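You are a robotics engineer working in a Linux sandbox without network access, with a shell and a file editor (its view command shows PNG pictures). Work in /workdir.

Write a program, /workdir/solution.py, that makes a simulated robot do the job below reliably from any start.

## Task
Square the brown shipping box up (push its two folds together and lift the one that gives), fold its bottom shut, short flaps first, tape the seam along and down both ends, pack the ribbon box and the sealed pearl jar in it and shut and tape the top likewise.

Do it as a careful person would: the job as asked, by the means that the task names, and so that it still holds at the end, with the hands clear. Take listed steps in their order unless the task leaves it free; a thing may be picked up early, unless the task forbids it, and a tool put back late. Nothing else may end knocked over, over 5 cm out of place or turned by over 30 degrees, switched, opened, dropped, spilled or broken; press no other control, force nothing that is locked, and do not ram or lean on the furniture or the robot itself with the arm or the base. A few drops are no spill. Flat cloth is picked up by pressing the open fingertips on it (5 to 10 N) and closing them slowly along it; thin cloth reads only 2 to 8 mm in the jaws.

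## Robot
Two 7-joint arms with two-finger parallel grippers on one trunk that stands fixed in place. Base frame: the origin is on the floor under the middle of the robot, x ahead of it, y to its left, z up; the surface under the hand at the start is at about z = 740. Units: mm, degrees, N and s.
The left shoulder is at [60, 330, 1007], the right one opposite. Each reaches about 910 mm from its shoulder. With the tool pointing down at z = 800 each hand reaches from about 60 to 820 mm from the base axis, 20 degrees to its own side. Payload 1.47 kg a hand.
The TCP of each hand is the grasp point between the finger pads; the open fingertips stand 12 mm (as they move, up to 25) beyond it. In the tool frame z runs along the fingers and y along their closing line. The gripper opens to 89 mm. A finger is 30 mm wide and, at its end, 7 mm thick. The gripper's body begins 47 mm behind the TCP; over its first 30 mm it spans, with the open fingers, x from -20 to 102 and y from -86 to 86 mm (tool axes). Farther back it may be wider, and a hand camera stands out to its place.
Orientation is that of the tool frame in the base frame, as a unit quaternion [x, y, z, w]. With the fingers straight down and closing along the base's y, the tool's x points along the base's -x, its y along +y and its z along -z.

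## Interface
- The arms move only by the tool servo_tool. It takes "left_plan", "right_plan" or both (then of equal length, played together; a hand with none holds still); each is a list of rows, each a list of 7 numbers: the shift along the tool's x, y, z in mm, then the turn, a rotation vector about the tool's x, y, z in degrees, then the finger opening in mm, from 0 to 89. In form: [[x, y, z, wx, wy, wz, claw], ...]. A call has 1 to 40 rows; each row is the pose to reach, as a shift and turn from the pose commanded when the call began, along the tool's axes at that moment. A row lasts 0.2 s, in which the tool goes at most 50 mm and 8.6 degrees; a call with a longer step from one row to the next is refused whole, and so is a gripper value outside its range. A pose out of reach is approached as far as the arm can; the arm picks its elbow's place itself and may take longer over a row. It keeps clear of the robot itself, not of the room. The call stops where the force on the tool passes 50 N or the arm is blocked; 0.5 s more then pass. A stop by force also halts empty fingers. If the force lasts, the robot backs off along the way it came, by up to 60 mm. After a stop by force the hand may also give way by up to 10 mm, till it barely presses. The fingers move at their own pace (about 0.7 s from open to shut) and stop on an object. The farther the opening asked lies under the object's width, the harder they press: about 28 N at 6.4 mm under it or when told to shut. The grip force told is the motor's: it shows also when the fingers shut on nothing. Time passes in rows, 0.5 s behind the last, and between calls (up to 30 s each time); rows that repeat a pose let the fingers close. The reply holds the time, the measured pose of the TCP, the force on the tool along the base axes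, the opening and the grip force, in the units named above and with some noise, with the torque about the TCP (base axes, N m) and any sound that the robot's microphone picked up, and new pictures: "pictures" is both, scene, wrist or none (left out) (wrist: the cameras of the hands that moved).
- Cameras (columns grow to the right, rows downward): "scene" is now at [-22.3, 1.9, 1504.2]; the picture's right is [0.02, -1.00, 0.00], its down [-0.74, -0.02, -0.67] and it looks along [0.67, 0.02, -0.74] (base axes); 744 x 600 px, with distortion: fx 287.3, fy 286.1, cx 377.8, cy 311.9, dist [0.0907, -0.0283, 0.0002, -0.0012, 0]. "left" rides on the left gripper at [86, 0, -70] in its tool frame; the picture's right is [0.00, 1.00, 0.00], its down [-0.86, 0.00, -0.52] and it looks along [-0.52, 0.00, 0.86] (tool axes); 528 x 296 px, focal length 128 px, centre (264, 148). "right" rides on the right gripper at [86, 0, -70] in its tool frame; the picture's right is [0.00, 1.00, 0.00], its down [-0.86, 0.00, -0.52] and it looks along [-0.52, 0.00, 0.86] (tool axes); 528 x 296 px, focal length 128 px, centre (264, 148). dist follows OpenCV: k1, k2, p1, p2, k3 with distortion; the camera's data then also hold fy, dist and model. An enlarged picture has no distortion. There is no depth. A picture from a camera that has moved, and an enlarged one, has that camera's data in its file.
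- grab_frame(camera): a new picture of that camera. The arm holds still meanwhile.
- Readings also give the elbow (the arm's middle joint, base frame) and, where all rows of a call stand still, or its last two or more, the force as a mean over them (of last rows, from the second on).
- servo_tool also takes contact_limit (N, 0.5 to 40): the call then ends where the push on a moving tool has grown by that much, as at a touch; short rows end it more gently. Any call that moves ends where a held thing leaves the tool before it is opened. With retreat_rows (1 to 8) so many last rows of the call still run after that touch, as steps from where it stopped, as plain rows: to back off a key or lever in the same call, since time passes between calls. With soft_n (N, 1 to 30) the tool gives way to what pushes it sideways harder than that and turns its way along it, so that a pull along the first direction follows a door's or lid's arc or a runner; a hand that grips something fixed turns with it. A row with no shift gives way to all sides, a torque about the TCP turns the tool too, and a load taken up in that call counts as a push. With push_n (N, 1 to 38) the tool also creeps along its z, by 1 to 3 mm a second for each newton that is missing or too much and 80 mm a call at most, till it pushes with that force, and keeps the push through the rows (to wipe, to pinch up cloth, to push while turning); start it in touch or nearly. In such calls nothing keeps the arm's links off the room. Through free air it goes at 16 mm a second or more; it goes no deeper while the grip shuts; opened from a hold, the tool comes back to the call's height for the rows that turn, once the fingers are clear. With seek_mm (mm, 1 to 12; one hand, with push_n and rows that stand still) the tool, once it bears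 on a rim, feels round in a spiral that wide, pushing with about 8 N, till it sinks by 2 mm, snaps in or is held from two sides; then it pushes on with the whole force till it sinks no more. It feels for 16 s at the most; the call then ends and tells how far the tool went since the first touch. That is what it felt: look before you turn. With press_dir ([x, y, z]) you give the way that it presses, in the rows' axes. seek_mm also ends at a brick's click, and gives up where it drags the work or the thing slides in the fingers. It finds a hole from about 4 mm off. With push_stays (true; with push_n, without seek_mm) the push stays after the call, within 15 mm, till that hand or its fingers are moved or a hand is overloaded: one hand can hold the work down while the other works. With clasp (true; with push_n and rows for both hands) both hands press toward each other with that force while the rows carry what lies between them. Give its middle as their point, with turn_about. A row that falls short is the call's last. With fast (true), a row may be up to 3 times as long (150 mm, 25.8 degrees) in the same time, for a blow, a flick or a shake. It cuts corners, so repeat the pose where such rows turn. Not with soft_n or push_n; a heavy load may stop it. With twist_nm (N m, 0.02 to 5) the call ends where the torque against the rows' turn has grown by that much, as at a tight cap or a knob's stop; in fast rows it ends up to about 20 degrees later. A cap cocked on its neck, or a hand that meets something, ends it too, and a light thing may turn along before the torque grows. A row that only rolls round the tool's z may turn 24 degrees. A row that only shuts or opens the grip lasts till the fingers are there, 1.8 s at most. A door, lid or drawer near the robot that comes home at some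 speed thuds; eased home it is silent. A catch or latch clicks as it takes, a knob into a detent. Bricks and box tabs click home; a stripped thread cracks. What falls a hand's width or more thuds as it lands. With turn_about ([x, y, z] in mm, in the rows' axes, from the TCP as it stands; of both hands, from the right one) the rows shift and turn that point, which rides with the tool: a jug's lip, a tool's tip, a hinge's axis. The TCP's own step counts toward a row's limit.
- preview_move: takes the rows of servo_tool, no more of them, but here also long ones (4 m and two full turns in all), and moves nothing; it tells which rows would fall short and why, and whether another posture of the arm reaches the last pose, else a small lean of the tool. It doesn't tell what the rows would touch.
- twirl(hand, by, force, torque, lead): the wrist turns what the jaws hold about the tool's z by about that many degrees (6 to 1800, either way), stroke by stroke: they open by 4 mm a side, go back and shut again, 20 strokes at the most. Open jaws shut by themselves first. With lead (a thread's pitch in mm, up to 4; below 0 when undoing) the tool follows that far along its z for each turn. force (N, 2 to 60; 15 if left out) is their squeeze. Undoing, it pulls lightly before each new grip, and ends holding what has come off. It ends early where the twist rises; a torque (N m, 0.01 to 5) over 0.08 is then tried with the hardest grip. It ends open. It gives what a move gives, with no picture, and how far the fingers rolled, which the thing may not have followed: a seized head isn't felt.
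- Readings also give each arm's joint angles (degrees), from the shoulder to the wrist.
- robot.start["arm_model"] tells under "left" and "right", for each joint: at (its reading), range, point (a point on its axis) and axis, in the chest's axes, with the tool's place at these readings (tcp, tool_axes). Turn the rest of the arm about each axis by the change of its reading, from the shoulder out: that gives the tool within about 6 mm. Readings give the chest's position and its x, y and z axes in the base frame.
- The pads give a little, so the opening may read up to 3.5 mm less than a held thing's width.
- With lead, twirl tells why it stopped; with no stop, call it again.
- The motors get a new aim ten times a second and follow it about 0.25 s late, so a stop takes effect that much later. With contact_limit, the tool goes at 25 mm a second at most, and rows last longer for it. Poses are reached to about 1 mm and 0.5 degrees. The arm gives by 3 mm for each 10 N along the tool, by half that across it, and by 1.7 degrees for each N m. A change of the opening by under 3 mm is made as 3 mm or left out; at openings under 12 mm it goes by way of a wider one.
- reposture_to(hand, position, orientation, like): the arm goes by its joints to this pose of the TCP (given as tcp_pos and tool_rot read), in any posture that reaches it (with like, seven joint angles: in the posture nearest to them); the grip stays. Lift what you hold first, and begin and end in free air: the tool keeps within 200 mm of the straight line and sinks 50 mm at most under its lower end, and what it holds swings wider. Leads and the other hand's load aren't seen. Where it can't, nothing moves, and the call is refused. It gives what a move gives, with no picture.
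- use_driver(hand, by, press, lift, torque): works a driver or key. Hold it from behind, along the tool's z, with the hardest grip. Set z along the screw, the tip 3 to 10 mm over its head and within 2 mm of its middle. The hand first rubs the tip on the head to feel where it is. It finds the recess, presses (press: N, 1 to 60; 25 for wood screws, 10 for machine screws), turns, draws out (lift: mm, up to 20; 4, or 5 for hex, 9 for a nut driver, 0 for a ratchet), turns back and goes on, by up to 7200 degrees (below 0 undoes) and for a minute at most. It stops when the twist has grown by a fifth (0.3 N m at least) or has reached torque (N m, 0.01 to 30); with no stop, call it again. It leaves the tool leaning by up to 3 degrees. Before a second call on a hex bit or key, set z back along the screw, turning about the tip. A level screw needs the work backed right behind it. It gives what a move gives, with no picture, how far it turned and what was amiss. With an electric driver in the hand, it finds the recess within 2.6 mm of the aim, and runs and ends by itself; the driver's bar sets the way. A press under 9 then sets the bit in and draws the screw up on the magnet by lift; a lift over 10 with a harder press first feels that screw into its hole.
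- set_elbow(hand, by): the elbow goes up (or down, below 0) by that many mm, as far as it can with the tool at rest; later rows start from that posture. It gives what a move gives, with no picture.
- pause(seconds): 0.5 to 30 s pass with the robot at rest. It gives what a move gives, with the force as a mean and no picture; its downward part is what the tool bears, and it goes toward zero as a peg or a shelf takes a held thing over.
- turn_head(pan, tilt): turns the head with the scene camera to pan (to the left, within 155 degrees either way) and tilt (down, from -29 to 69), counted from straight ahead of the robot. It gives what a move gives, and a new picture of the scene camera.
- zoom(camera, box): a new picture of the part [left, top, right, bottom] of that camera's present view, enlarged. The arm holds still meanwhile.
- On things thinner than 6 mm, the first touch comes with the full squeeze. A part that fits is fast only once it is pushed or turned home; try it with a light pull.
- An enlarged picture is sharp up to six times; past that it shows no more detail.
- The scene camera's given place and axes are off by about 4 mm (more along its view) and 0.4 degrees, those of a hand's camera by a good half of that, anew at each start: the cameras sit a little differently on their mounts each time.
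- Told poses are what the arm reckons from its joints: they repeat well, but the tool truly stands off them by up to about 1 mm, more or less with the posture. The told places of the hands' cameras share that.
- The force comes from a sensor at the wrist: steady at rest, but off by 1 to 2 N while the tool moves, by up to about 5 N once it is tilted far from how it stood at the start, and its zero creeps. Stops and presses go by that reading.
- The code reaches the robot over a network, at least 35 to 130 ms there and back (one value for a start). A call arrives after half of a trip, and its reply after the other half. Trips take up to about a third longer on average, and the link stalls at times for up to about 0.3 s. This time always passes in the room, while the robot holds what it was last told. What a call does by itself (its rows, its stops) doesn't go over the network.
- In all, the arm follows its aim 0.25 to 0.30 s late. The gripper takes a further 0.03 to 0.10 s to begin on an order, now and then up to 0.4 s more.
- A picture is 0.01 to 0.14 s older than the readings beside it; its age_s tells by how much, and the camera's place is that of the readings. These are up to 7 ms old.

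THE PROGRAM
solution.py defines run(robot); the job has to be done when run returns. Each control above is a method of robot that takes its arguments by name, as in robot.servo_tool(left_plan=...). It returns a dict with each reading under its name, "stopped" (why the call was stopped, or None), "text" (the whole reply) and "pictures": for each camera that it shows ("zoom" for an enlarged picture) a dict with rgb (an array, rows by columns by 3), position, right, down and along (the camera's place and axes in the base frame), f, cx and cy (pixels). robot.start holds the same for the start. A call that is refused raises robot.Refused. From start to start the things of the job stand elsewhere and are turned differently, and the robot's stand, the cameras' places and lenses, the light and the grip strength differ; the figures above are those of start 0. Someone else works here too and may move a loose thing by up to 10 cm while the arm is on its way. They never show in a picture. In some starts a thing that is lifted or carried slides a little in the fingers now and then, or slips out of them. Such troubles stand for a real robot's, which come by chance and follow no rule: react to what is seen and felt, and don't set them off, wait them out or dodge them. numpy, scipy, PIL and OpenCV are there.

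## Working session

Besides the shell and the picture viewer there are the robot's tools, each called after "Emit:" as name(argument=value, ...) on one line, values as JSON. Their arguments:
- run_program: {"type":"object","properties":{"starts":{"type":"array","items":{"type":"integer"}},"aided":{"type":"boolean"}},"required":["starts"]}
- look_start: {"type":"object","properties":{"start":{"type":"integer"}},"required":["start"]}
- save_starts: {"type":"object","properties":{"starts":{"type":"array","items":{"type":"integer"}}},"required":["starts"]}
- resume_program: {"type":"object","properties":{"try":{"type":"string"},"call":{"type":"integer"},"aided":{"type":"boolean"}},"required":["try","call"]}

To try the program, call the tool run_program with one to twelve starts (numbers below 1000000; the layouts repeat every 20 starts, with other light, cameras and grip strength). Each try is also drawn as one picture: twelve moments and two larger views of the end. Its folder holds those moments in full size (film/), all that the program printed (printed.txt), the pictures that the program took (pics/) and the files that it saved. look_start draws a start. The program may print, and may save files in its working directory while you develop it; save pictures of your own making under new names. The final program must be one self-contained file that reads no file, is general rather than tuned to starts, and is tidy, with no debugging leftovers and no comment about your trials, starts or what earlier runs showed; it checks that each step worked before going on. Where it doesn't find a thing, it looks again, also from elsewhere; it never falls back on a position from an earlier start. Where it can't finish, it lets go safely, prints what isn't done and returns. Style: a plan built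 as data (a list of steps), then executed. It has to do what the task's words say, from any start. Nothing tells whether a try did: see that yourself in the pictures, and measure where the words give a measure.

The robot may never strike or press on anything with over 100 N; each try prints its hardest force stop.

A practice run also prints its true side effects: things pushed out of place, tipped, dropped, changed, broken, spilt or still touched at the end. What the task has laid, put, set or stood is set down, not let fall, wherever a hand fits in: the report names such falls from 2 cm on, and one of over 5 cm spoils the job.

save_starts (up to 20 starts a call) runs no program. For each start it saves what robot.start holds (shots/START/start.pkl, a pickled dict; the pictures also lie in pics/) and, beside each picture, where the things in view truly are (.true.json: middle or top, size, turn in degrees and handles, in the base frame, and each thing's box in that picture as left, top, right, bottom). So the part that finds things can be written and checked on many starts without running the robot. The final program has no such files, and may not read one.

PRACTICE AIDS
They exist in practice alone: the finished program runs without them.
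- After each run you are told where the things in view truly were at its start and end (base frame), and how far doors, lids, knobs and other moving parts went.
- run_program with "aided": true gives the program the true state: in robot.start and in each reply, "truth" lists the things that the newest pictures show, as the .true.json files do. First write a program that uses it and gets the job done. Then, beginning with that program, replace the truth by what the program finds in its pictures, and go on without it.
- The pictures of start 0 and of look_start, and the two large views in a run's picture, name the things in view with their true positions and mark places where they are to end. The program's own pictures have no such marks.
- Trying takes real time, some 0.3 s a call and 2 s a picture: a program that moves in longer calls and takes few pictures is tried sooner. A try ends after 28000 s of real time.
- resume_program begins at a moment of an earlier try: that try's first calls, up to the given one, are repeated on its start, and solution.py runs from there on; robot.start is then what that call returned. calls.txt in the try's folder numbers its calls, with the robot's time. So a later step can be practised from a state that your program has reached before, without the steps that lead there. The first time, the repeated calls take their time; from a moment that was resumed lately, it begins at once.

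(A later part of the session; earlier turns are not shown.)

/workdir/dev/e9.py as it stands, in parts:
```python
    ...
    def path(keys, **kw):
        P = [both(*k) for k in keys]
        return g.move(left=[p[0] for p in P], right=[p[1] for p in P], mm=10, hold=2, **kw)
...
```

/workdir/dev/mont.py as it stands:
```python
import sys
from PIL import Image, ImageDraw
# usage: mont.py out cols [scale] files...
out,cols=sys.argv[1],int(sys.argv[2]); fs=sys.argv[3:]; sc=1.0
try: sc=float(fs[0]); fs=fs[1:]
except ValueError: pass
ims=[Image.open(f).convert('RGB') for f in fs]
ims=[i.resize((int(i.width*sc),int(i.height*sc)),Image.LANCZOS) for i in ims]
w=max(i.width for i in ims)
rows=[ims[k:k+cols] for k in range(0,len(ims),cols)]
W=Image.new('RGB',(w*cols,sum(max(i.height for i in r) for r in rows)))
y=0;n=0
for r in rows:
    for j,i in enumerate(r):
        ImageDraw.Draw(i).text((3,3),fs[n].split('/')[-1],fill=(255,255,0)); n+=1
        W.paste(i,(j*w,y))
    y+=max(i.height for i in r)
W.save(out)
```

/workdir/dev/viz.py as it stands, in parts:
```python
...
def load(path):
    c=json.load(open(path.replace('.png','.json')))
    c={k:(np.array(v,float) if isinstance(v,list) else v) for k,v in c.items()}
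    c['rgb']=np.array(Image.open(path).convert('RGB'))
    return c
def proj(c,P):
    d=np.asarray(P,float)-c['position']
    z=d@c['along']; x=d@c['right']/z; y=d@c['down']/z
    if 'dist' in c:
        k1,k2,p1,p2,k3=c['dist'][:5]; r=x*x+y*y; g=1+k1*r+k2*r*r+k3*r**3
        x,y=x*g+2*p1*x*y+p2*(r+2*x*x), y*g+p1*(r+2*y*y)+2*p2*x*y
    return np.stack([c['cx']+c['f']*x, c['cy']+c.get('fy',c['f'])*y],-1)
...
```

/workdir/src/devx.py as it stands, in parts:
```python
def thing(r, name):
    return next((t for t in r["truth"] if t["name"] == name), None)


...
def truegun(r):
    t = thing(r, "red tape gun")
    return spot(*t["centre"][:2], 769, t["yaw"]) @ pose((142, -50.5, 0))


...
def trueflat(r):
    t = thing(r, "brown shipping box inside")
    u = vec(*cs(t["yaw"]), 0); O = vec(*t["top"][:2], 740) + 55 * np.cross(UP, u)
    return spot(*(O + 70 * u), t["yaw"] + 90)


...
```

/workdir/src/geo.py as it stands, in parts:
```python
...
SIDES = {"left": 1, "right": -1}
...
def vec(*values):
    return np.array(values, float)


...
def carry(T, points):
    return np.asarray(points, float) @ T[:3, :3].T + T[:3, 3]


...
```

```bash
cd /workdir && cat dev/mock.py dev/t2.py dev/t3.py; sed -n 1,200p dev/steps.py
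```

```text
"""Kinematic stand-in for the robot: follows rows by min-norm IK and records postures."""
import numpy as np, pickle
from scipy.spatial.transform import Rotation as Rot
def segdist(a,b,c,d):
    P=a+np.linspace(0,1,8)[:,None]*(b-a); Q=c+np.linspace(0,1,8)[:,None]*(d-c)
    return np.linalg.norm(P[:,None]-Q[None],axis=2).min()
class Mock:
    class Refused(Exception): pass
    def __init__(s, ns, n=0):
        s.ns=ns; s.start=pickle.load(open(f'/workdir/shots/{n}/start.pkl','rb'))
        s.arm={k:ns['Arm'](s.start,k) for k in ('left','right')}
        s.q={k:np.array(s.start[k+'_joint angles'],float) for k in s.arm}
        s.w={k:88.8 for k in s.arm}; s.T={k:s.arm[k].chain(s.q[k])[0] for k in s.arm}
        s.reset(); s.t=0
    def reset(s): s.hist={k:[] for k in s.arm}; s.near=1e9; s.fail=[]
    def note(s):
        P={}
        for k in s.arm:
            T,p,a=s.arm[k].chain(s.q[k]); P[k]=[p[0],p[2],p[3],p[4],p[6],T[:3,3]-80*T[:3,2]]
            s.hist[k].append(np.r_[s.q[k],p[3],p[4],p[6]])
        s.near=min(s.near,*[segdist(a,b,c,d) for a,b in zip(P['left'][2:],P['left'][3:]) for c,d in zip(P['right'][2:],P['right'][3:])])
    def report(s,tag):
        print(f'== {tag}: arms {s.near:.0f}', s.fail[:2] or '')
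        for k in s.arm:
            H=np.array(s.hist[k])
            if len(H) and np.ptp(H[:,:7],axis=0).max()>1:
                print('  ',k[0],' '.join(f'{a:.0f}..{b:.0f}' for a,b in zip(H[:,:7].min(0),H[:,:7].max(0))),f'| elbow z>{H[:,9].min():.0f} wrist z>{min(H[:,12].min(),H[:,15].min()):.0f} x {H[:,10].min():.0f}..{H[:,10].max():.0f}')
        s.reset()
    def reply(s,stopped=None):
        r={'stopped':stopped,'text':'','t':round(s.t,1),'truth':[],'pictures':{'scene':s.start['pictures']['scene'],'zoom':None}}
        for k in s.arm:
            r.update({k+'_tcp_pos':s.T[k][:3,3].round(1).tolist(),k+'_tool_rot':Rot.from_matrix(s.T[k][:3,:3]).as_quat().tolist(),k+'_ft_force':[0,0,0],k+'_wrist_torque':[0,0,0],k+'_gripper_width':s.w[k],k+'_grasp_force':0,k+'_joint angles':s.q[k].tolist()})
        return r
    def servo_tool(s,left_plan=None,right_plan=None,**kw):
        plans={k:p for k,p in (('left',left_plan),('right',right_plan)) if p}
        T0=dict(s.T); n=len(next(iter(plans.values())))
        if 'contact_limit' in kw: n=max(1,int(n*.7))
        for i in range(n):
            for k,p in plans.items():
                T=T0[k]@s.ns['pose'](p[i][:3],Rot.from_rotvec(p[i][3:6],degrees=True).as_matrix())
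                q=s.arm[k].solve(T,s.q[k],60)
                if q is None: s.fail.append((k,T[:3,3].round().tolist()))
                else: s.q[k]=q
                s.T[k]=T; s.w[k]=p[i][6]
            s.note(); s.t+=.2
        return s.reply('the force on the tool changed' if 'contact_limit' in kw else None)
    def reposture_to(s,hand,position,orientation,like=None):
        T=s.ns['pose'](position,Rot.from_quat(orientation).as_matrix())
        q=s.arm[hand].solve(T,like if like is not None else s.q[hand],200)
        if q is None: s.fail.append((hand,'repost'))
        else: s.q[hand]=q
        s.T[hand]=T; s.note(); return s.reply()
    def __getattr__(s,name):
        return lambda **kw: s.reply()
def load(*files):
    ns={}
    for f in files: exec(compile(open('/workdir/dev/'+f).read(),f,'exec'),ns)
    return ns
import sys; sys.path.insert(0,'/workdir/dev')
from mock import *
old=load('base.py','kin.py')
ns={}
for f in ('geo.py','rig.py','acts.py','devx.py'): exec(compile(open('/workdir/src/'+f).read(),f,'exec'),ns)
globals().update(ns); ns['print']=lambda *a:None; ns['guncheck']=lambda *a:None
L=float(sys.argv[7]); xb,yb,gx,gy,gyaw=map(float,sys.argv[1:6])
m=Mock(old); rig=Rig(m); rig.park(); m.reset()
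B=spot(xb,yb,740,float(sys.argv[8])); G=spot(gx,gy,769,gyaw)@pose((142,-50.5,0))
H=pose((-186,30.5,3),leaning(X,float(sys.argv[6]),X))
for top in (195,128):
    rig.go({"left":G@H}); rig.work([{"left": gun_raised(G,H,a)} for a in range(6,61,6)]); m.report('raise')
    rig.go(gun_transit(G,B,top,H)); m.report('transit')
    rig.go({"right": B @ placed(leaning(-X, 15, X), (-15,0,22), vec(70,0,top))})
    P=lambda s,z,l:{"left":gun_taping(B,s,top+z,l)@H}
    rig.go([P(-135,-55,L),P(-112,10,L),P(-25,10,5)]); m.report('tape1')
    rig.go(rig.offset(right=70*UP-170*Y)); rig.go([P(92,10,52)]); rig.go({"right": B @ placed(leaning(-X,0,X),(0,0,22),vec(-75,0,top))})
    rig.go([P(112,-55,52),P(112,-55,30),P(137,50,30)]); m.report('tape2'); rig.park(); m.reset()
sys.exit(); flare_long(rig,B,128); m.report('flare'); rig.park(); m.reset()
fold_short(rig,B,128,160); m.report('short'); rig.park(); m.reset()
fold_long(rig,B,128,-60); m.report('long')
import sys; sys.path.insert(0,'/workdir/dev')
from mock import *
old=load('base.py','kin.py')
ns={}
for f in ('geo.py','rig.py','acts.py','devx.py'): exec(compile(open('/workdir/src/'+f).read(),f,'exec'),ns)
globals().update(ns); ns['print']=lambda *a:None
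m=Mock(old); rig=Rig(m); rig.park(); m.reset()
k=[0]
def force(side):
    k[0]+=1; return vec(0,SIDES[side]*k[0]*3,0)
rig.force=force
xb,yb,y0,y1,y2=map(float,sys.argv[1:6])
roll(rig,spot(xb,yb,740,y0),INVERTED,spot(xb,yb,740,y1),LYING,-1,vec(0,0,20)); m.report('roll1'); rig.park(); m.reset()
roll(rig,spot(xb,yb,740,y1),LYING,spot(xb,yb,740,y2),UPRIGHT,-1,vec(35,0,30)); m.report('roll2'); rig.park(); m.reset()
roll(rig,spot(xb,yb,740,y1),LYING,spot(xb,yb,740,y0),INVERTED,1,vec(0,0,0)); m.report('roll0'); rig.park(); m.reset()
B=spot(xb,yb,740,y2)
flare_long(rig,B,128); m.report('flare'); rig.park(); m.reset()
for top in (128,195):
    fold_short(rig,B,top,160); m.report('short'); rig.park(); m.reset()
    fold_long(rig,B,top,-60); m.report('long'); rig.park(); m.reset()


X, Y = np.eye(3)[:2]
TABLE = 740.0


def cs(deg):
    return np.cos(np.radians(deg)), np.sin(np.radians(deg))


def both(g, ways, **kw):
    ways = [ways] if isinstance(ways, dict) else ways
    return g.move(left=[w["left"] for w in ways], right=[w["right"] for w in ways], **kw)


def square(g, O, u):
    v = np.cross(UP, u)
    A, B = O - 100 * u, O + 100 * u
    C = B + 140 * u

    def finger(d, tilt, p):
        c, s = cs(tilt)
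        R = aim(-UP * c + d * s, x=v)
        return tipped(R, p, (0, np.sign(R[:, 1] @ d) * 6, 24.4))

    def edge(s, d):
        T = g.at(s)
        return (T @ vec(0, np.sign(T[:3, 1] @ d) * 6, 24.4, 1))[:3]

    L = lambda d, h: finger(u, 15, A + d * u + h * UP)
    Rt = lambda d, h: finger(-u, 30, C - d * u + h * UP)
    goto(g, "left", L(-15, 140)); goto(g, "right", Rt(-15, 140))
    g.move(left=L(-15, 14), right=Rt(-15, 16), claw={"left": 0, "right": 0}, hold=2)
    g.move(left=L(-15, -5), mm=1, contact_limit=2); g.move(right=Rt(-15, -5), mm=1, contact_limit=2)
    zl, zr = edge("left", u)[2] - 740 + .3, edge("right", -u)[2] - 740 + 3
    g.move(left=L(-15, zl), right=Rt(-15, zr), mm=2)
    for dl, dr, h in [(3, 3, 1), (4, 7, 20), (10, 19, 28)]:
        g.move(left=L(dl, zl), right=Rt(dr, zr + h), mm=2, hold=2)

    def grip(th, psi, tl, tr):
        (c, s), (c2, s2) = cs(psi), cs(th - psi)
        return {"left": finger(u, tl, B + 200 * (-u * c + UP * s) + 3.5 * UP), "right": finger(-u, tr, B + 140 * (u * c2 + UP * s2) + 4 * UP)}

    def level(th):
        c, s = cs(th)
        return np.degrees(np.arctan2(140 * s, 200 + 140 * c))

    key = lambda th: grip(th, level(th) * min(1, (th - 30) / 40), *(vec(15, 30) + vec(40, 25) * np.clip((th - 40) / 60, 0, 1)))
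    both(g, [grip(35, 2, 15, 30)] + [key(th) for th in np.arange(40, 139, 7)], mm=10, hold=2); say(g, "pinched"); showbox(g)
    both(g, [key(th) for th in (128, 120, 112)], mm=10)
    both(g, [grip(112 - 12 * k, level(112) + (92 - level(112)) * k, 55 - 10 * k, 55 - 8 * k) for k in np.linspace(0, 1, 8)], mm=10, hold=2); say(g, "laid"); showbox(g)
    g.move(left=shifted(g.cmd["left"], -45 * u + 10 * UP), right=shifted(g.cmd["right"], 30 * u), mm=5, hold=2); showbox(g)
    g.move(left=shifted(g.cmd["left"], 40 * UP), right=shifted(g.cmd["right"], 20 * u + 130 * UP))
    return B + 70 * u + 104 * UP


def roll(g, c, axis, goal, way, grip_at=(0, 0, 0), tau=30):
    """Clasp the long walls about c, turn a quarter (way = +1: the top goes away from the robot) and set the middle down at goal."""
    ahead = np.cross(UP, axis)
    lean = unit(UP - way * ahead)
    def P(half):
        out = {}
        for s, d in (("left", axis), ("right", -axis)):
            R = aim(d * cs(tau)[0] - lean * cs(tau)[1], x=ahead + way * UP)
            out[s] = tipped(R, c + np.asarray(grip_at, float) - half * d, (0, np.sign(R[:, 1] @ lean) * 6, 24.4))
        return out
    both(g, P(115), claw={"left": 0, "right": 0}); say(g, "near")
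    both(g, P(80), mm=6, hold=2)
    for half in (74, 71, 68, 66, 64):
        both(g, P(half), mm=2, hold=2)
        press = (g.force("right") - g.force("left")) @ axis / 2
        print(half, press)
        if press > 4: break
    base = dict(g.cmd)
    yaw = np.degrees(np.arctan2(-axis[0], -axis[1]))
    def at(p, k, y):
        M = pose(p, turn(UP, yaw * y) @ turn(-axis, 90 * way * k)) @ pose(-c, np.eye(3))
        return {s: M @ base[s] for s in SIDES}
    top = vec(*goal[:2], 740 + 180)
    both(g, [at(vec(*c[:2], c[2] + 25), 0, 0)] + [at(top, k, 1) for k in np.linspace(.1, .9, 9)] + [at(goal + 20 * UP, 1, 1)], mm=15, deg=5); say(g, "rolled"); showbox(g)
    both(g, at(goal - 10 * UP, 1, 1), mm=2, contact_limit=2); say(g, "down")
    g.move(left=shifted(g.cmd["left"], 30 * Y), right=shifted(g.cmd["right"], -30 * Y), mm=5)
    g.move(left=shifted(g.cmd["left"], 30 * Y + 60 * UP), right=shifted(g.cmd["right"], -30 * Y + 60 * UP))
    showbox(g)


def rest(g, x=420, z=1080):
    both(g, {s: pose(vec(x, y, z), aim(-UP, x=X)) for s, y in (("left", 300), ("right", -200))})


def short_flaps(g, c, u):
    """c: the middle between the two hinges; u points away from the robot."""
    def P(ang, off=0.0):
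        out = {}
        k, s_ = cs(ang)
        tilt = np.interp(ang, (100, 160), (16, 3))
        rad = np.interp(ang, (0, 75, 165), (48, 38, 44))
        for s, d in (("left", -u), ("right", u)):
            R = aim(-UP * cs(tilt)[0] + d * cs(tilt)[1], x=-d)
            e, n = d * s_ + UP * k, -d * k + UP * s_
            low = min((R @ vec(x, 0, 24.4) - R @ vec(15, 0, 24.4)) @ n for x in (-15, 15))
            out[s] = tipped(R, c - 102 * d + rad * e + (1.8 - low + off) * n, (15, 0, 24.4))
        return out
    first = P(-18)
    both(g, {s: shifted(first[s], 70 * UP) for s in SIDES}, claw={"left": 0, "right": 0}); say(g, "over")
    prev = -18
    for ang in (50, 90, 130, 155, 163, 168, 172):
        both(g, [P(a) for a in np.linspace(prev, ang, 2 + int((ang - prev) / 12))], mm=8, hold=2); prev = ang
        say(g, ang); showbox(g)
        if ang > 150 and (g.force("right") - g.force("left")) @ u / 2 > 8: break
    both(g, [P(a) for a in np.arange(155, 60, -12)], mm=8)
    both(g, {s: shifted(g.cmd[s], 100 * UP) for s in SIDES}); showbox(g)


def long_flaps(g, c, u):
    w = np.cross(UP, u)
    def P(ang, rad=50, tilt=40):
        out = {}
        k, s_ = cs(ang)
        for s, d in (("left", -w), ("right", w)):
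            R = aim(-UP * cs(tilt)[0] + d * cs(tilt)[1], x=u)
            e, n = d * s_ + UP * k, -d * k + UP * s_
            low = min((R @ vec(0, y, 24.4) for y in (-6, 6)), key=lambda p: p @ n)
            out[s] = pose(c - 72 * d + rad * e + 1.8 * n - low, R)
        return out
    first = P(-20)
    both(g, {s: shifted(first[s], 70 * UP) for s in SIDES}, claw={"left": 0, "right": 0}); say(g, "over")
    prev = -20
    for ang in (20, 50, 80, 92, 96):
        both(g, [P(a) for a in np.linspace(prev, ang, 5)], mm=8, hold=2); prev = ang
        print(ang, g.force("left"), g.force("right")); showbox(g)
    both(g, [P(a) for a in range(90, 20, -10)], mm=10)
    both(g, {s: shifted(g.cmd[s], 60 * UP) for s in SIDES}); showbox(g)


GRIP = pose(vec(-182, 31.5, 1), aim(-UP, x=X))


def take_gun(g, G):
    T = G @ GRIP
    g.move(left=shifted(T, 120 * UP), claw={"left": 60})
    g.move(left=T, mm=15, hold=1)
    g.move(claw={"left": 0}, hold=3)
    g.move(left=gun_lift(G), mm=12, deg=5)


def gun_lift(G):
    """Hand poses that raise the gun on its nose."""
    nose = (G @ vec(10, 0, -29, 1))[:3]
    T = G @ GRIP
    out = []
    for a in np.linspace(0, 50, 6)[1:]:
        P = about(nose, G[:3, 1], a) @ T
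        back = (P[:3, 3] - T[:3, 3]) @ G[:3, 0] + a / 50 * np.clip(T[0, 3] - 400, 0, 200)
        out.append(shifted(P, -back * G[:3, 0]))
    return out


def hold_pose(c, u, along, half, h, tilt=15):
    R = aim(-UP * cs(tilt)[0] - u * cs(tilt)[1], x=u)
    return tipped(R, c + along * u + h * UP, (15 if tilt > 0 else -15, 0, 24))
```

```bash
cd /workdir && python3 dev/mont.py pics/m1.png 3 0.6 $(for i in 0 1 2 3 4 5 6 7 8; do echo runs/041_start$i/pics/006_zoom.png; done) && python3 dev/mont.py pics/m2.png 3 0.6 runs/041_start0/pics/00[5789]_*.png runs/041_start0/pics/01[025]_*.png runs/041_start0/pics/019_left.png runs/041_start0/pics/02*_right.png
```

```text
(no output)
```

View /workdir/pics/m1.png

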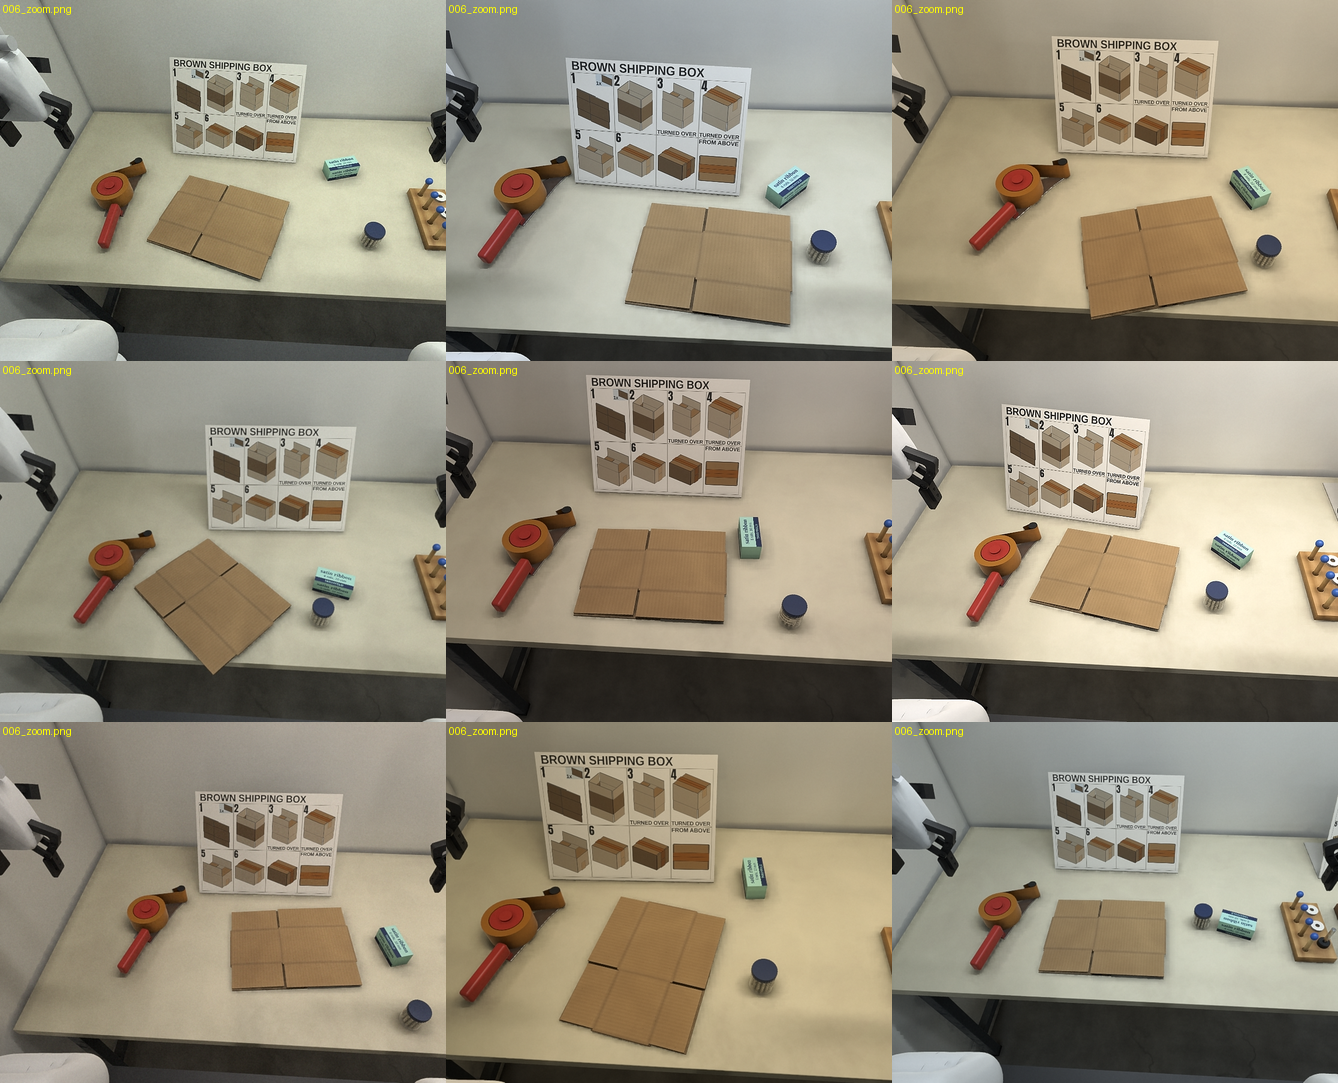

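View /workdir/pics/m2.png

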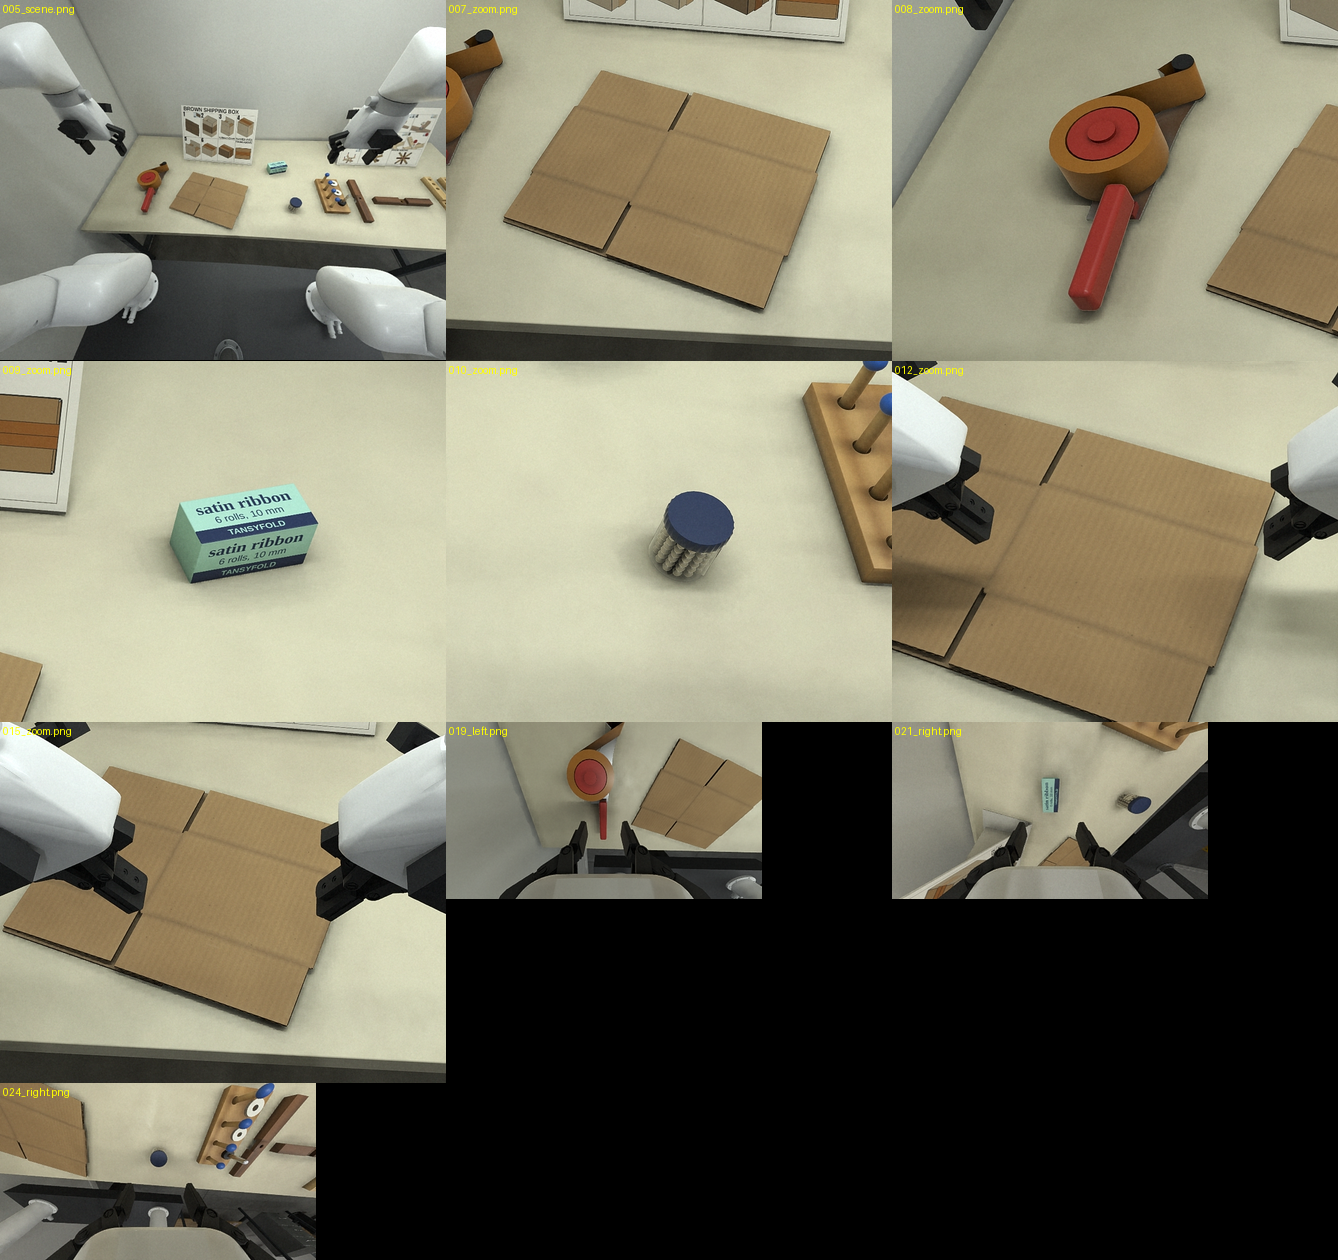

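```bash
cd /workdir && cat > dev/obs.py <<'EOF'
import pickle, glob, cv2, numpy as np, sys
sys.path.insert(0,'/workdir/dev')
def get(path):
    o=pickle.load(open(path,'rb'))
    for k,c in o['pictures'].items():
        c['rgb']=cv2.imdecode(c['rgb'],cv2.IMREAD_COLOR)
    o['cam']=next(iter(o['pictures'].values()))
    return o
def obs(run,start,tag):
    return [get(f) for f in sorted(glob.glob(f'/workdir/runs/{run:03d}_start{start}/obs_*_{tag}.pkl'))]
def src(*files):
    ns={}
    for f in files: exec(compile(open('/workdir/src/'+f).read(),f,'exec'),ns)
    return ns
def save(name,ims,cols=3,scale=1.0):
    ims=[cv2.resize(i,None,fx=scale,fy=scale,interpolation=cv2.INTER_AREA) for i in ims]
    h=max(i.shape[0] for i in ims); w=max(i.shape[1] for i in ims)
    W=np.zeros((h*((len(ims)+cols-1)//cols),w*cols,3),np.uint8)
    for k,i in enumerate(ims):
        if i.ndim==2: i=np.dstack([i]*3)
        W[k//cols*h:k//cols*h+i.shape[0],k%cols*w:k%cols*w+i.shape[1]]=i
    cv2.imwrite('/workdir/pics/'+name,W[...,::-1])
EOF
cat > dev/v1.py <<'EOF'
from obs import *
globals().update(src('geo.py','rig.py','acts.py','devx.py'))
from viz import proj
for s in range(10):
    pos={}
    for f in sorted(glob.glob(f'/workdir/runs/041_start{s}/obs_*.pkl')):
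        o=get(f)
        for t in o['truth']:
            if t['name'] in ('red tape gun','ribbon box','sealed pearl jar','brown shipping box'):
                pos.setdefault(t['name'][:6],[]).append(t.get('centre',t.get('top')))
    print(s,{k:np.ptp(v,axis=0).max().round(1) for k,v in pos.items()}, 'f',round(obs(41,s,'scene')[0]['cam']['f']), np.round(obs(41,s,'scene')[0]['cam']['position']))
o=obs(41,0,'wide')[0]; print({k:v for k,v in o['cam'].items() if k!='rgb'})
o=obs(41,0,'hovergun')[0]; print({k:v for k,v in o['cam'].items() if k!='rgb'})
def col(c,P,r=2):
    u,v=np.round(proj(c,P)).astype(int)
    p=np.median(c['rgb'][v-r:v+r+1,u-r:u+r+1].reshape(-1,3),axis=0)+4.
    return np.array([np.log(p[0]/p[1]),np.log(p[2]/p[1]),np.log(p.mean())])
for s in range(10):
    o=obs(41,s,'wide')[0]; c=o['cam']; r=o
    G=truegun(r); F=trueflat(r)
    tb=col(c,carry(G,(-200,130,-29)))
    pts={'card':carry(F,(0,-60,8)),'handle':carry(G,(-230,31,15)),'roll':carry(G,(-104,60+45,24)),'hub':carry(G,(-104,60+25,24)),'lid':vec(*thing(r,'sealed pearl jar')['centre'][:2],802),'wall':vec(900,0,1100)}
    print(s,np.round(tb,2),' '.join(f'{k}{np.round(col(c,p)-tb,2)}' for k,p in pts.items() if k!='wall'))
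EOF
cd dev && python3 v1.py
```

```text
0 {'ribbon': np.float64(0.0), 'sealed': np.float64(0.0), 'red ta': np.float64(0.0), 'brown ': np.float64(0.0)} f 287 [ -26.    4. 1498.]
1 {'ribbon': np.float64(0.0), 'sealed': np.float64(0.0), 'red ta': np.float64(0.0), 'brown ': np.float64(0.0)} f 358 [ -26.    4. 1498.]
2 {'ribbon': np.float64(0.0), 'sealed': np.float64(0.0), 'red ta': np.float64(0.0), 'brown ': np.float64(0.0)} f 350 [ -26.    4. 1498.]
3 {'ribbon': np.float64(0.0), 'sealed': np.float64(0.0), 'red ta': np.float64(0.0), 'brown ': np.float64(0.0)} f 309 [ -26.    4. 1498.]
4 {'ribbon': np.float64(0.0), 'sealed': np.float64(0.0), 'red ta': np.float64(0.0), 'brown ': np.float64(0.0)} f 358 [ -26.    4. 1498.]
5 {'ribbon': np.float64(0.0), 'sealed': np.float64(0.0), 'red ta': np.float64(0.0), 'brown ': np.float64(0.0)} f 324 [ -26.    4. 1498.]
6 {'ribbon': np.float64(0.0), 'sealed': np.float64(0.0), 'red ta': np.float64(0.0), 'brown ': np.float64(0.0)} f 300 [ -26.    4. 1498.]
7 {'brown ': np.float64(0.0), 'ribbon': np.float64(0.0), 'sealed': np.float64(0.0), 'red ta': np.float64(0.0)} f 378 [ -26.    4. 1498.]
8 {'ribbon': np.float64(0.0), 'sealed': np.float64(0.0), 'red ta': np.float64(0.0), 'brown ': np.float64(0.0)} f 298 [ -26.    4. 1499.]
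9 {'ribbon': np.float64(0.0), 'sealed': np.float64(0.0), 'red ta': np.float64(0.0), 'brown ': np.float64(0.0)} f 364 [ -26.    4. 1499.]
{'position': array([ -26.4,    4. , 1498.4]), 'right': array([ 0.0522, -0.9986,  0.    ]), 'down': array([-0.788 , -0.0412, -0.6143]), 'along': array([ 0.6135,  0.0321, -0.7891]), 'f': 523.3, 'cx': 417.1, 'cy': 339.6, 'age_s': 0.033}
{'position': array([553.2, 426.7, 985. ]), 'right': array([ 3.610e-02, -9.994e-01,  5.000e-04]), 'down': array([-0.9277, -0.0333,  0.3718]), 'along': array([-0.3715, -0.0139, -0.9283]), 'f': 127.5, 'cx': 264.0, 'cy': 148.0, 'age_s': 0.054}
0 [ 0.01 -0.17  5.04] card[ 0.15 -0.19 -0.19] handle[ 0.99  0.05 -0.64] roll[ 0.36 -0.59 -0.48] hub[ 0.98  0.03 -0.61] lid[-0.18  0.45 -0.65]
1 [ 0.   -0.07  5.08] card[ 0.14 -0.2  -0.16] handle[ 0.03 -0.01 -0.06] roll[ 0.   -0.01 -0.  ] hub[ 0.96 -0.01 -0.66] lid[-0.2   0.44 -0.64]
2 [ 0.09 -0.23  5.02] card[ 0.17 -0.2  -0.21] handle[ 0.98  0.   -0.6 ] roll[ 0.38 -0.67 -0.46] hub[ 1.03 -0.   -0.59] lid[-0.16  0.45 -0.69]
3 [ 0.03 -0.15  4.96] card[ 0.18 -0.18 -0.22] handle[ 0.9   0.04 -0.58] roll[ 0.36 -0.57 -0.48] hub[ 1.    0.02 -0.62] lid[-0.15  0.46 -0.68]
4 [ 0.09 -0.16  4.96] card[ 0.16 -0.2  -0.19] handle[ 0.78  0.07 -0.45] roll[ 0.38 -0.65 -0.5 ] hub[ 1.05  0.01 -0.67] lid[-0.15  0.41 -0.66]
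5 [ 0.07 -0.14  5.24] card[ 0.14 -0.2  -0.17] handle[ 0.98  0.01 -0.63] roll[ 0.35 -0.67 -0.48] hub[ 1.02 -0.01 -0.62] lid[-0.16  0.45 -0.66]
6 [ 0.07 -0.19  4.92] card[ 0.16 -0.19 -0.11] handle[ 1.01  0.03 -0.58] roll[ 0.38 -0.61 -0.46] hub[ 1.02 -0.02 -0.59] lid[-0.11  0.39 -0.69]
7 [ 0.1  -0.27  4.88] card[ 0.16 -0.18 -0.14] handle[ 1.    0.01 -0.57] roll[ 0.37 -0.69 -0.46] hub[ 1.03 -0.01 -0.59] lid[-0.15  0.45 -0.64]
8 [ 0.   -0.1   5.04] card[ 0.15 -0.2  -0.19] handle[ 0.99  0.02 -0.63] roll[ 0.36 -0.64 -0.52] hub[ 1.02  0.02 -0.66] lid[-0.21  0.48 -0.72]
9 [ 0.04 -0.11  5.22] card[ 0.15 -0.19 -0.2 ] handle[ 0.98  0.03 -0.6 ] roll[ 0.37 -0.67 -0.5 ] hub[ 1.    0.01 -0.61] lid[-0.14  0.41 -0.58]
```

```bash
cd /workdir && ls runs/036*/pics/*zoom.png runs/038*/pics/*zoom.png runs/040*/pics/*zoom.png runs/039*/pics/*zoom.png runs/02[0-9]*/pics/*zoom.png 2>/dev/null; cat > dev/v2.py <<'EOF'
from obs import *
from viz import load
ims=[]
for f in sys.argv[1:]:
    c=load(f); p=np.log(cv2.GaussianBlur(c['rgb'].astype(np.float32),(0,0),1)+4)
    b=p[...,0]-p[...,2]
    t=np.median(b[-150:,:100]) 
    ims+=[c['rgb'],cv2.applyColorMap(np.clip((b-.18)*200+60,0,255).astype(np.uint8),cv2.COLORMAP_TURBO)[...,::-1]]
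save('m1.png',ims,4,.45)
EOF
```

```text
runs/022_start0/pics/079_zoom.png
runs/023_start0/pics/081_zoom.png
runs/024_start0/pics/087_zoom.png
runs/025_start0/pics/091_zoom.png
runs/025_start0/pics/114_zoom.png
runs/025_start0/pics/122_zoom.png
runs/026_start0/pics/092_zoom.png
runs/026_start0/pics/134_zoom.png
runs/027_start0/pics/138_zoom.png
runs/027_start0/pics/150_zoom.png
runs/027_start0/pics/173_zoom.png
runs/028_start0/pics/092_zoom.png
runs/029_start0/pics/092_zoom.png
runs/036_start0/pics/178_zoom.png
runs/036_start0/pics/197_zoom.png
runs/038_start0/pics/092_zoom.png
runs/038_start0/pics/203_zoom.png
runs/038_start0/pics/218_zoom.png
runs/038_start0/pics/234_zoom.png
runs/038_start0/pics/242_zoom.png
runs/039_start0/pics/092_zoom.png
runs/040_start0/pics/246_zoom.png
runs/040_start0/pics/267_zoom.png
runs/040_start0/pics/287_zoom.png
runs/040_start0/pics/295_zoom.png
runs/040_start0/pics/307_zoom.png
```

```bash
cd /workdir/dev && python3 v2.py ../runs/022_start0/pics/079_zoom.png ../runs/024_start0/pics/087_zoom.png ../runs/027_start0/pics/173_zoom.png ../runs/036_start0/pics/197_zoom.png ../runs/038_start0/pics/{203,218,234,242}_zoom.png ../runs/040_start0/pics/{287,307}_zoom.png
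```

```text
(no output)
```

View /workdir/pics/m1.png

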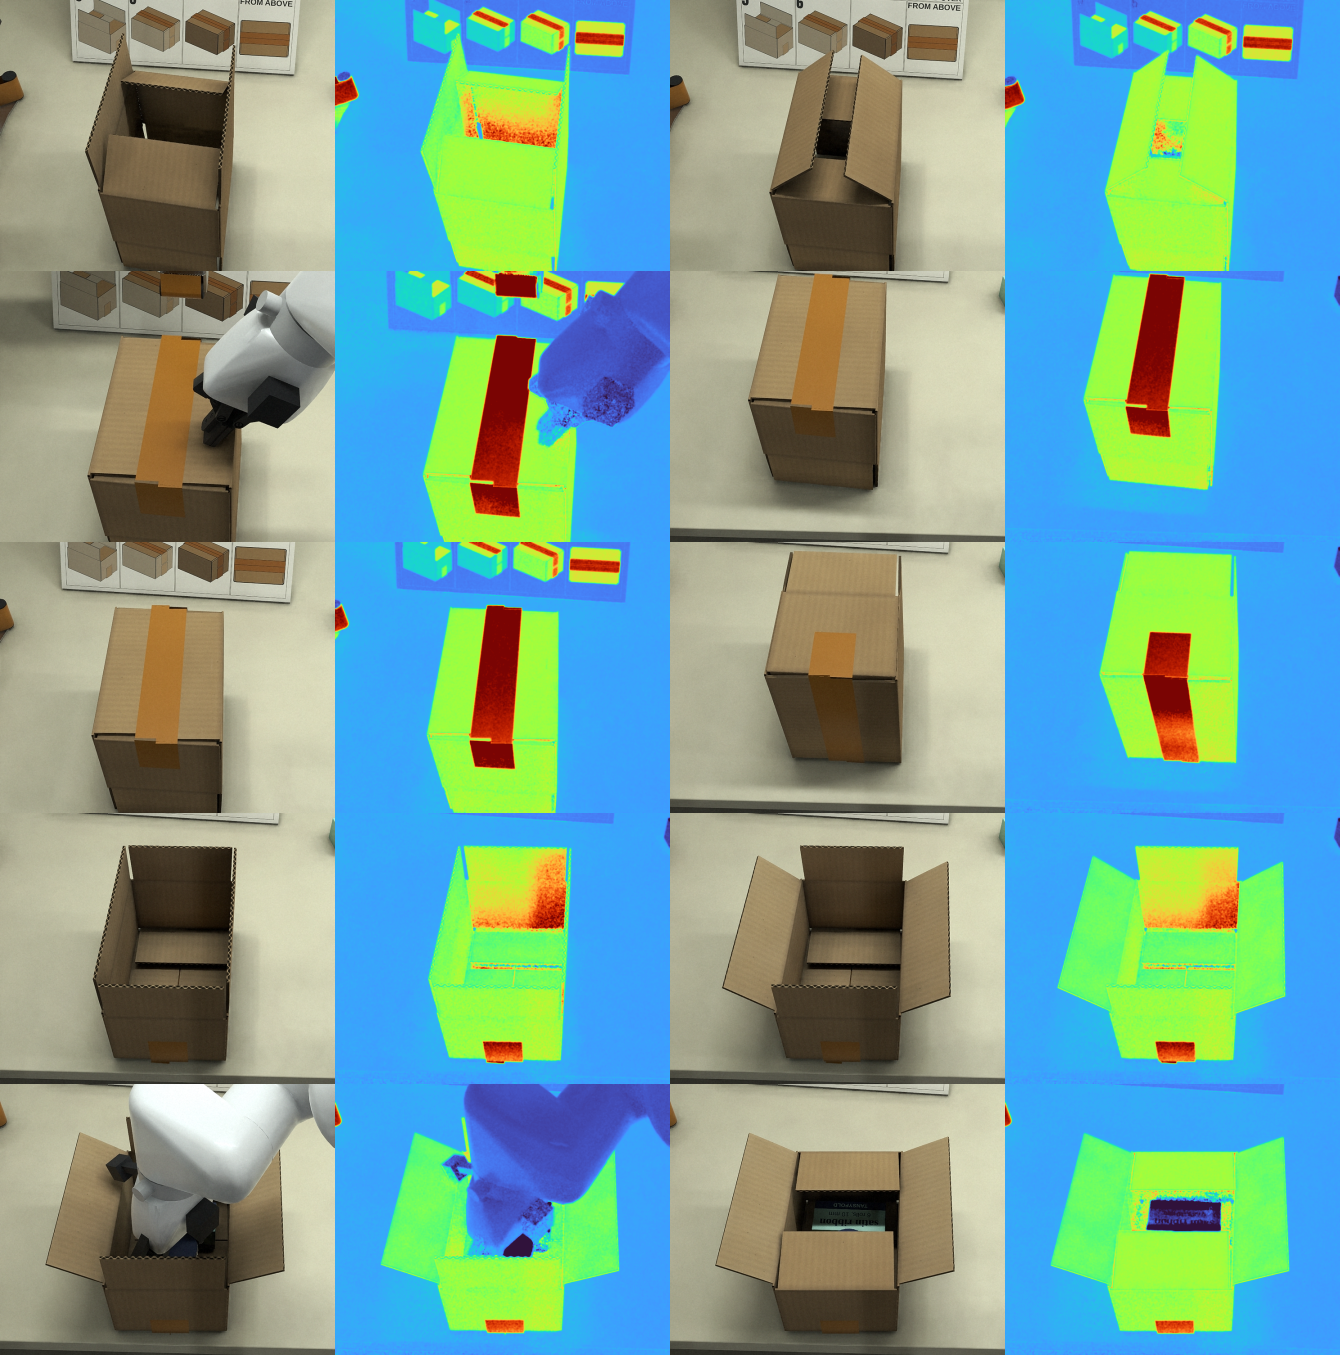

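```bash
cd /workdir/dev && ls ../runs/03[89]*/obs* && cat > v3.py <<'EOF'
from obs import *
ims=[]
for f in sorted(glob.glob('../runs/039_start0/obs_*'))[:6]:
    ims.append(get(f)['cam']['rgb'])
save('m1.png',ims,2,1.2)
EOF
python3 v3.py; python3 - <<'EOF'
import sys; sys.path.insert(0,'/workdir/dev')
from obs import *
o=obs(41,0,'wide')[0]
for t in o['truth']: print({k:v for k,v in t.items() if k not in('box',)})
EOF
```

```text
../runs/038_start0/obs_001_gun_hover.pkl
../runs/038_start0/obs_002_gun_grip.pkl
../runs/038_start0/obs_003_gun_raised.pkl
../runs/038_start0/obs_004_gun_raised.pkl
../runs/038_start0/obs_005_gun_beside.pkl
../runs/038_start0/obs_006_gun_ready.pkl
../runs/038_start0/obs_007_gun_top.pkl
../runs/038_start0/obs_008_gun_taped.pkl
../runs/038_start0/obs_009_gun_laid.pkl
../runs/039_start0/obs_001_gun_hover.pkl
../runs/039_start0/obs_002_gun_grip.pkl
../runs/039_start0/obs_003_gun_raised.pkl
../runs/039_start0/obs_004_gun_raised.pkl
../runs/039_start0/obs_005_gun_beside.pkl
../runs/039_start0/obs_006_gun_ready.pkl
../runs/039_start0/obs_007_gun_top.pkl
../runs/039_start0/obs_008_gun_taped.pkl
../runs/039_start0/obs_009_gun_laid.pkl
{'name': 'ribbon box', 'centre': [693.0, -241.0, 764.0], 'size': [100.0, 48.0, 48.0], 'yaw': -74.0, 'tilt': 0, 'foot_top_z': [740.0, 788.0]}
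{'name': 'brown shipping box inside', 'top': [450.0, 205.0, 813.0], 'size': [188.0, 128.0], 'yaw': -107.0}
{'name': 'sealed pearl jar', 'centre': [437.0, -292.0, 771.0], 'size': [53.0, 53.0, 62.0], 'yaw': 25.0, 'tilt': 0, 'foot_top_z': [740.0, 802.0]}
{'name': 'yarn peg', 'centre': [445.0, -465.0, 789.0], 'size': [20.0, 20.0, 90.0], 'yaw': 90.0, 'tilt': 0, 'foot_top_z': [744.0, 834.0]}
{'name': 'yarn peg', 'centre': [495.0, -465.0, 789.0], 'size': [20.0, 20.0, 90.0], 'yaw': 90.0, 'tilt': 0, 'foot_top_z': [744.0, 834.0]}
{'name': 'yarn peg', 'centre': [545.0, -465.0, 789.0], 'size': [20.0, 20.0, 90.0], 'yaw': 90.0, 'tilt': 0, 'foot_top_z': [744.0, 834.0]}
{'name': 'red tape gun', 'centre': [521.0, 445.0, 769.0], 'size': [307.0, 125.0, 58.0], 'yaw': 2.0, 'tilt': 0, 'foot_top_z': [740.0, 798.0], 'handles': [[429.0, 424.0, 769.0]]}
{'name': 'swift spindle', 'centre': [465.0, -517.0, 790.0], 'size': [32.0, 32.0, 88.0], 'yaw': 90.0, 'tilt': 0, 'foot_top_z': [746.0, 834.0]}
{'name': 'brown shipping box left bottom flap', 'centre': [423.0, 245.0, 748.0], 'handles': [[390.0, 232.0, 749.0]], 'moves': 'turns', 'axis': [-0.3, -0.95, 0.03], 'pivot': [457.0, 235.0, 748.0], 'now': 0.0, 'shut_open': [90.0, 0.0]}
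{'name': 'yarn peg', 'centre': [595.0, -465.0, 789.0], 'size': [20.0, 20.0, 90.0], 'yaw': 90.0, 'tilt': 0, 'foot_top_z': [744.0, 834.0]}
{'name': 'brown shipping box front bottom flap', 'centre': [410.0, 218.0, 742.0], 'handles': [[394.0, 257.0, 742.0]], 'moves': 'turns', 'axis': [0.3, 0.95, 0.0], 'pivot': [444.0, 207.0, 742.0], 'now': 0.0, 'shut_open': [90.0, 0.0]}
{'name': 'bearing ring', 'centre': [525.0, -517.0, 768.0], 'size': [36.0, 36.0, 8.0], 'yaw': 90.0, 'tilt': 0, 'foot_top_z': [764.0, 772.0]}
{'name': 'peg block', 'centre': [520.0, -492.0, 752.0], 'size': [105.0, 200.0, 24.0], 'yaw': -90.0, 'tilt': 0, 'foot_top_z': [740.0, 764.0]}
{'name': 'brown shipping box left wall', 'centre': [511.0, 218.0, 748.0], 'moves': 'turns', 'axis': [-0.95, 0.3, 0.0], 'pivot': [490.0, 151.0, 749.0], 'now': 2.0, 'shut_open': [90.0, 0.0]}
```

View /workdir/pics/m1.png

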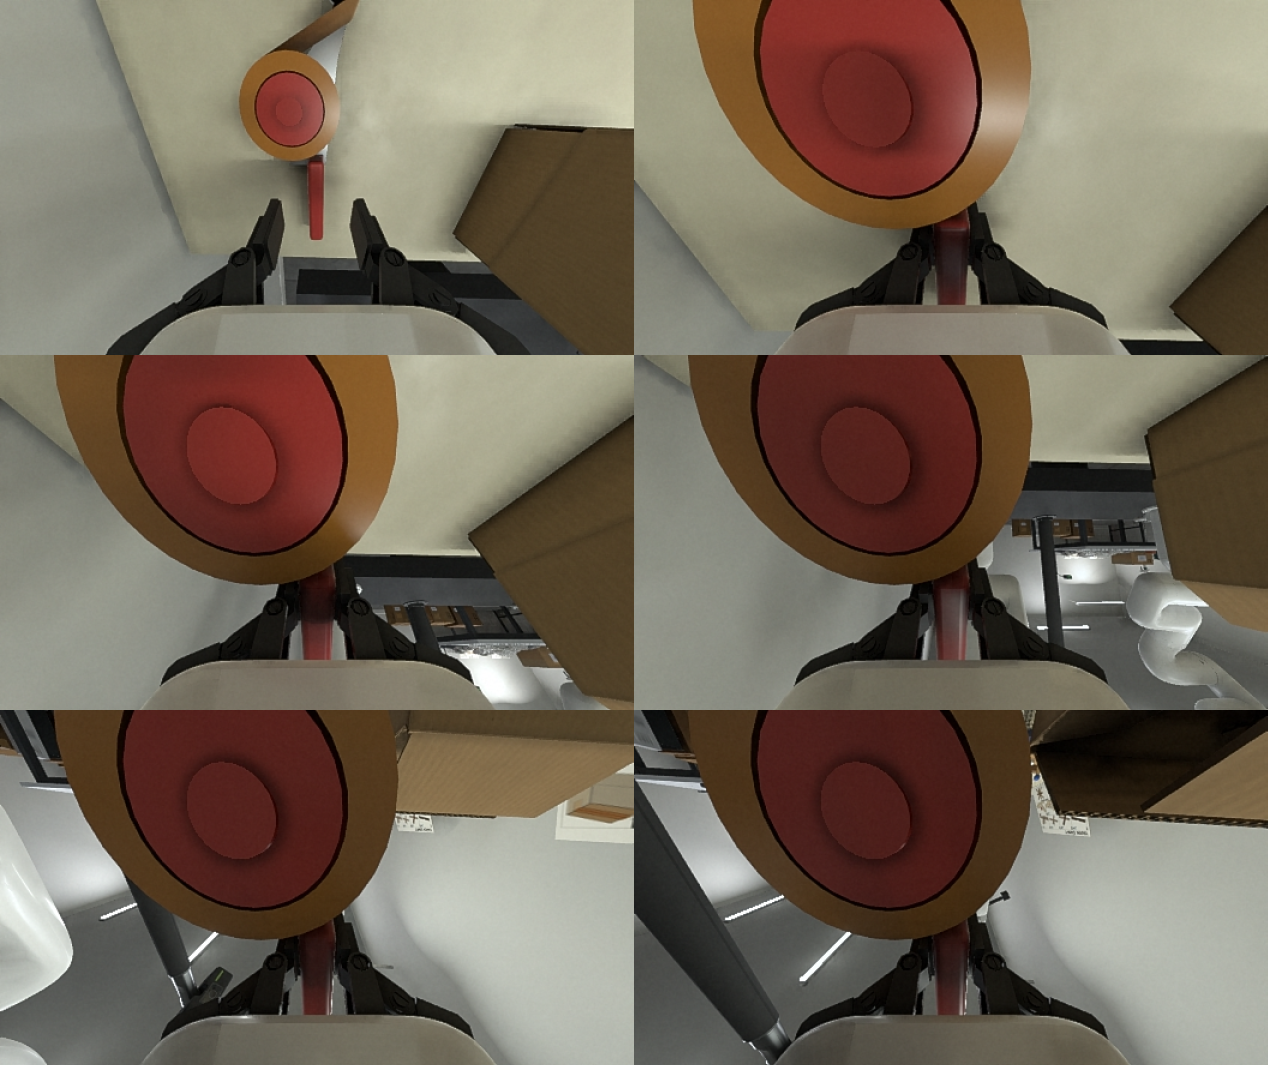

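```bash
cd /workdir/dev && cat > v4.py <<'EOF'
from obs import *
globals().update(src('geo.py','rig.py'))
from viz import proj
ims=[]
for s in (1,6):
  for o in obs(41,s,'tips'):
    c=o['cam']
    for side in SIDES:
        u,v=proj(c,carry(o[side],(0,0,8))).astype(int)
        im=np.clip(255*(c['rgb']/255.)**.6,0,255).astype(np.uint8)
        h=90; pad=cv2.copyMakeBorder(im,h,h,h,h,0); crop=cv2.resize(pad[v:v+2*h,u:u+2*h],None,fx=2,fy=2,interpolation=cv2.INTER_CUBIC)
        P=np.array([(i*15,j*w,z) for i in(-1,1) for j in(-1,1) for w,z in((6,24.4),(12,10),(12,-10))])
        for p in (proj(c,carry(o[side],P))-(u-h,v-h))*2: cv2.circle(crop,tuple(p.astype(int).tolist()),1,(0,255,0),-1)
        ims.append(crop)
save('m1.png',ims,4,.95)
EOF
python3 v4.py
```

```text
(no output)
```

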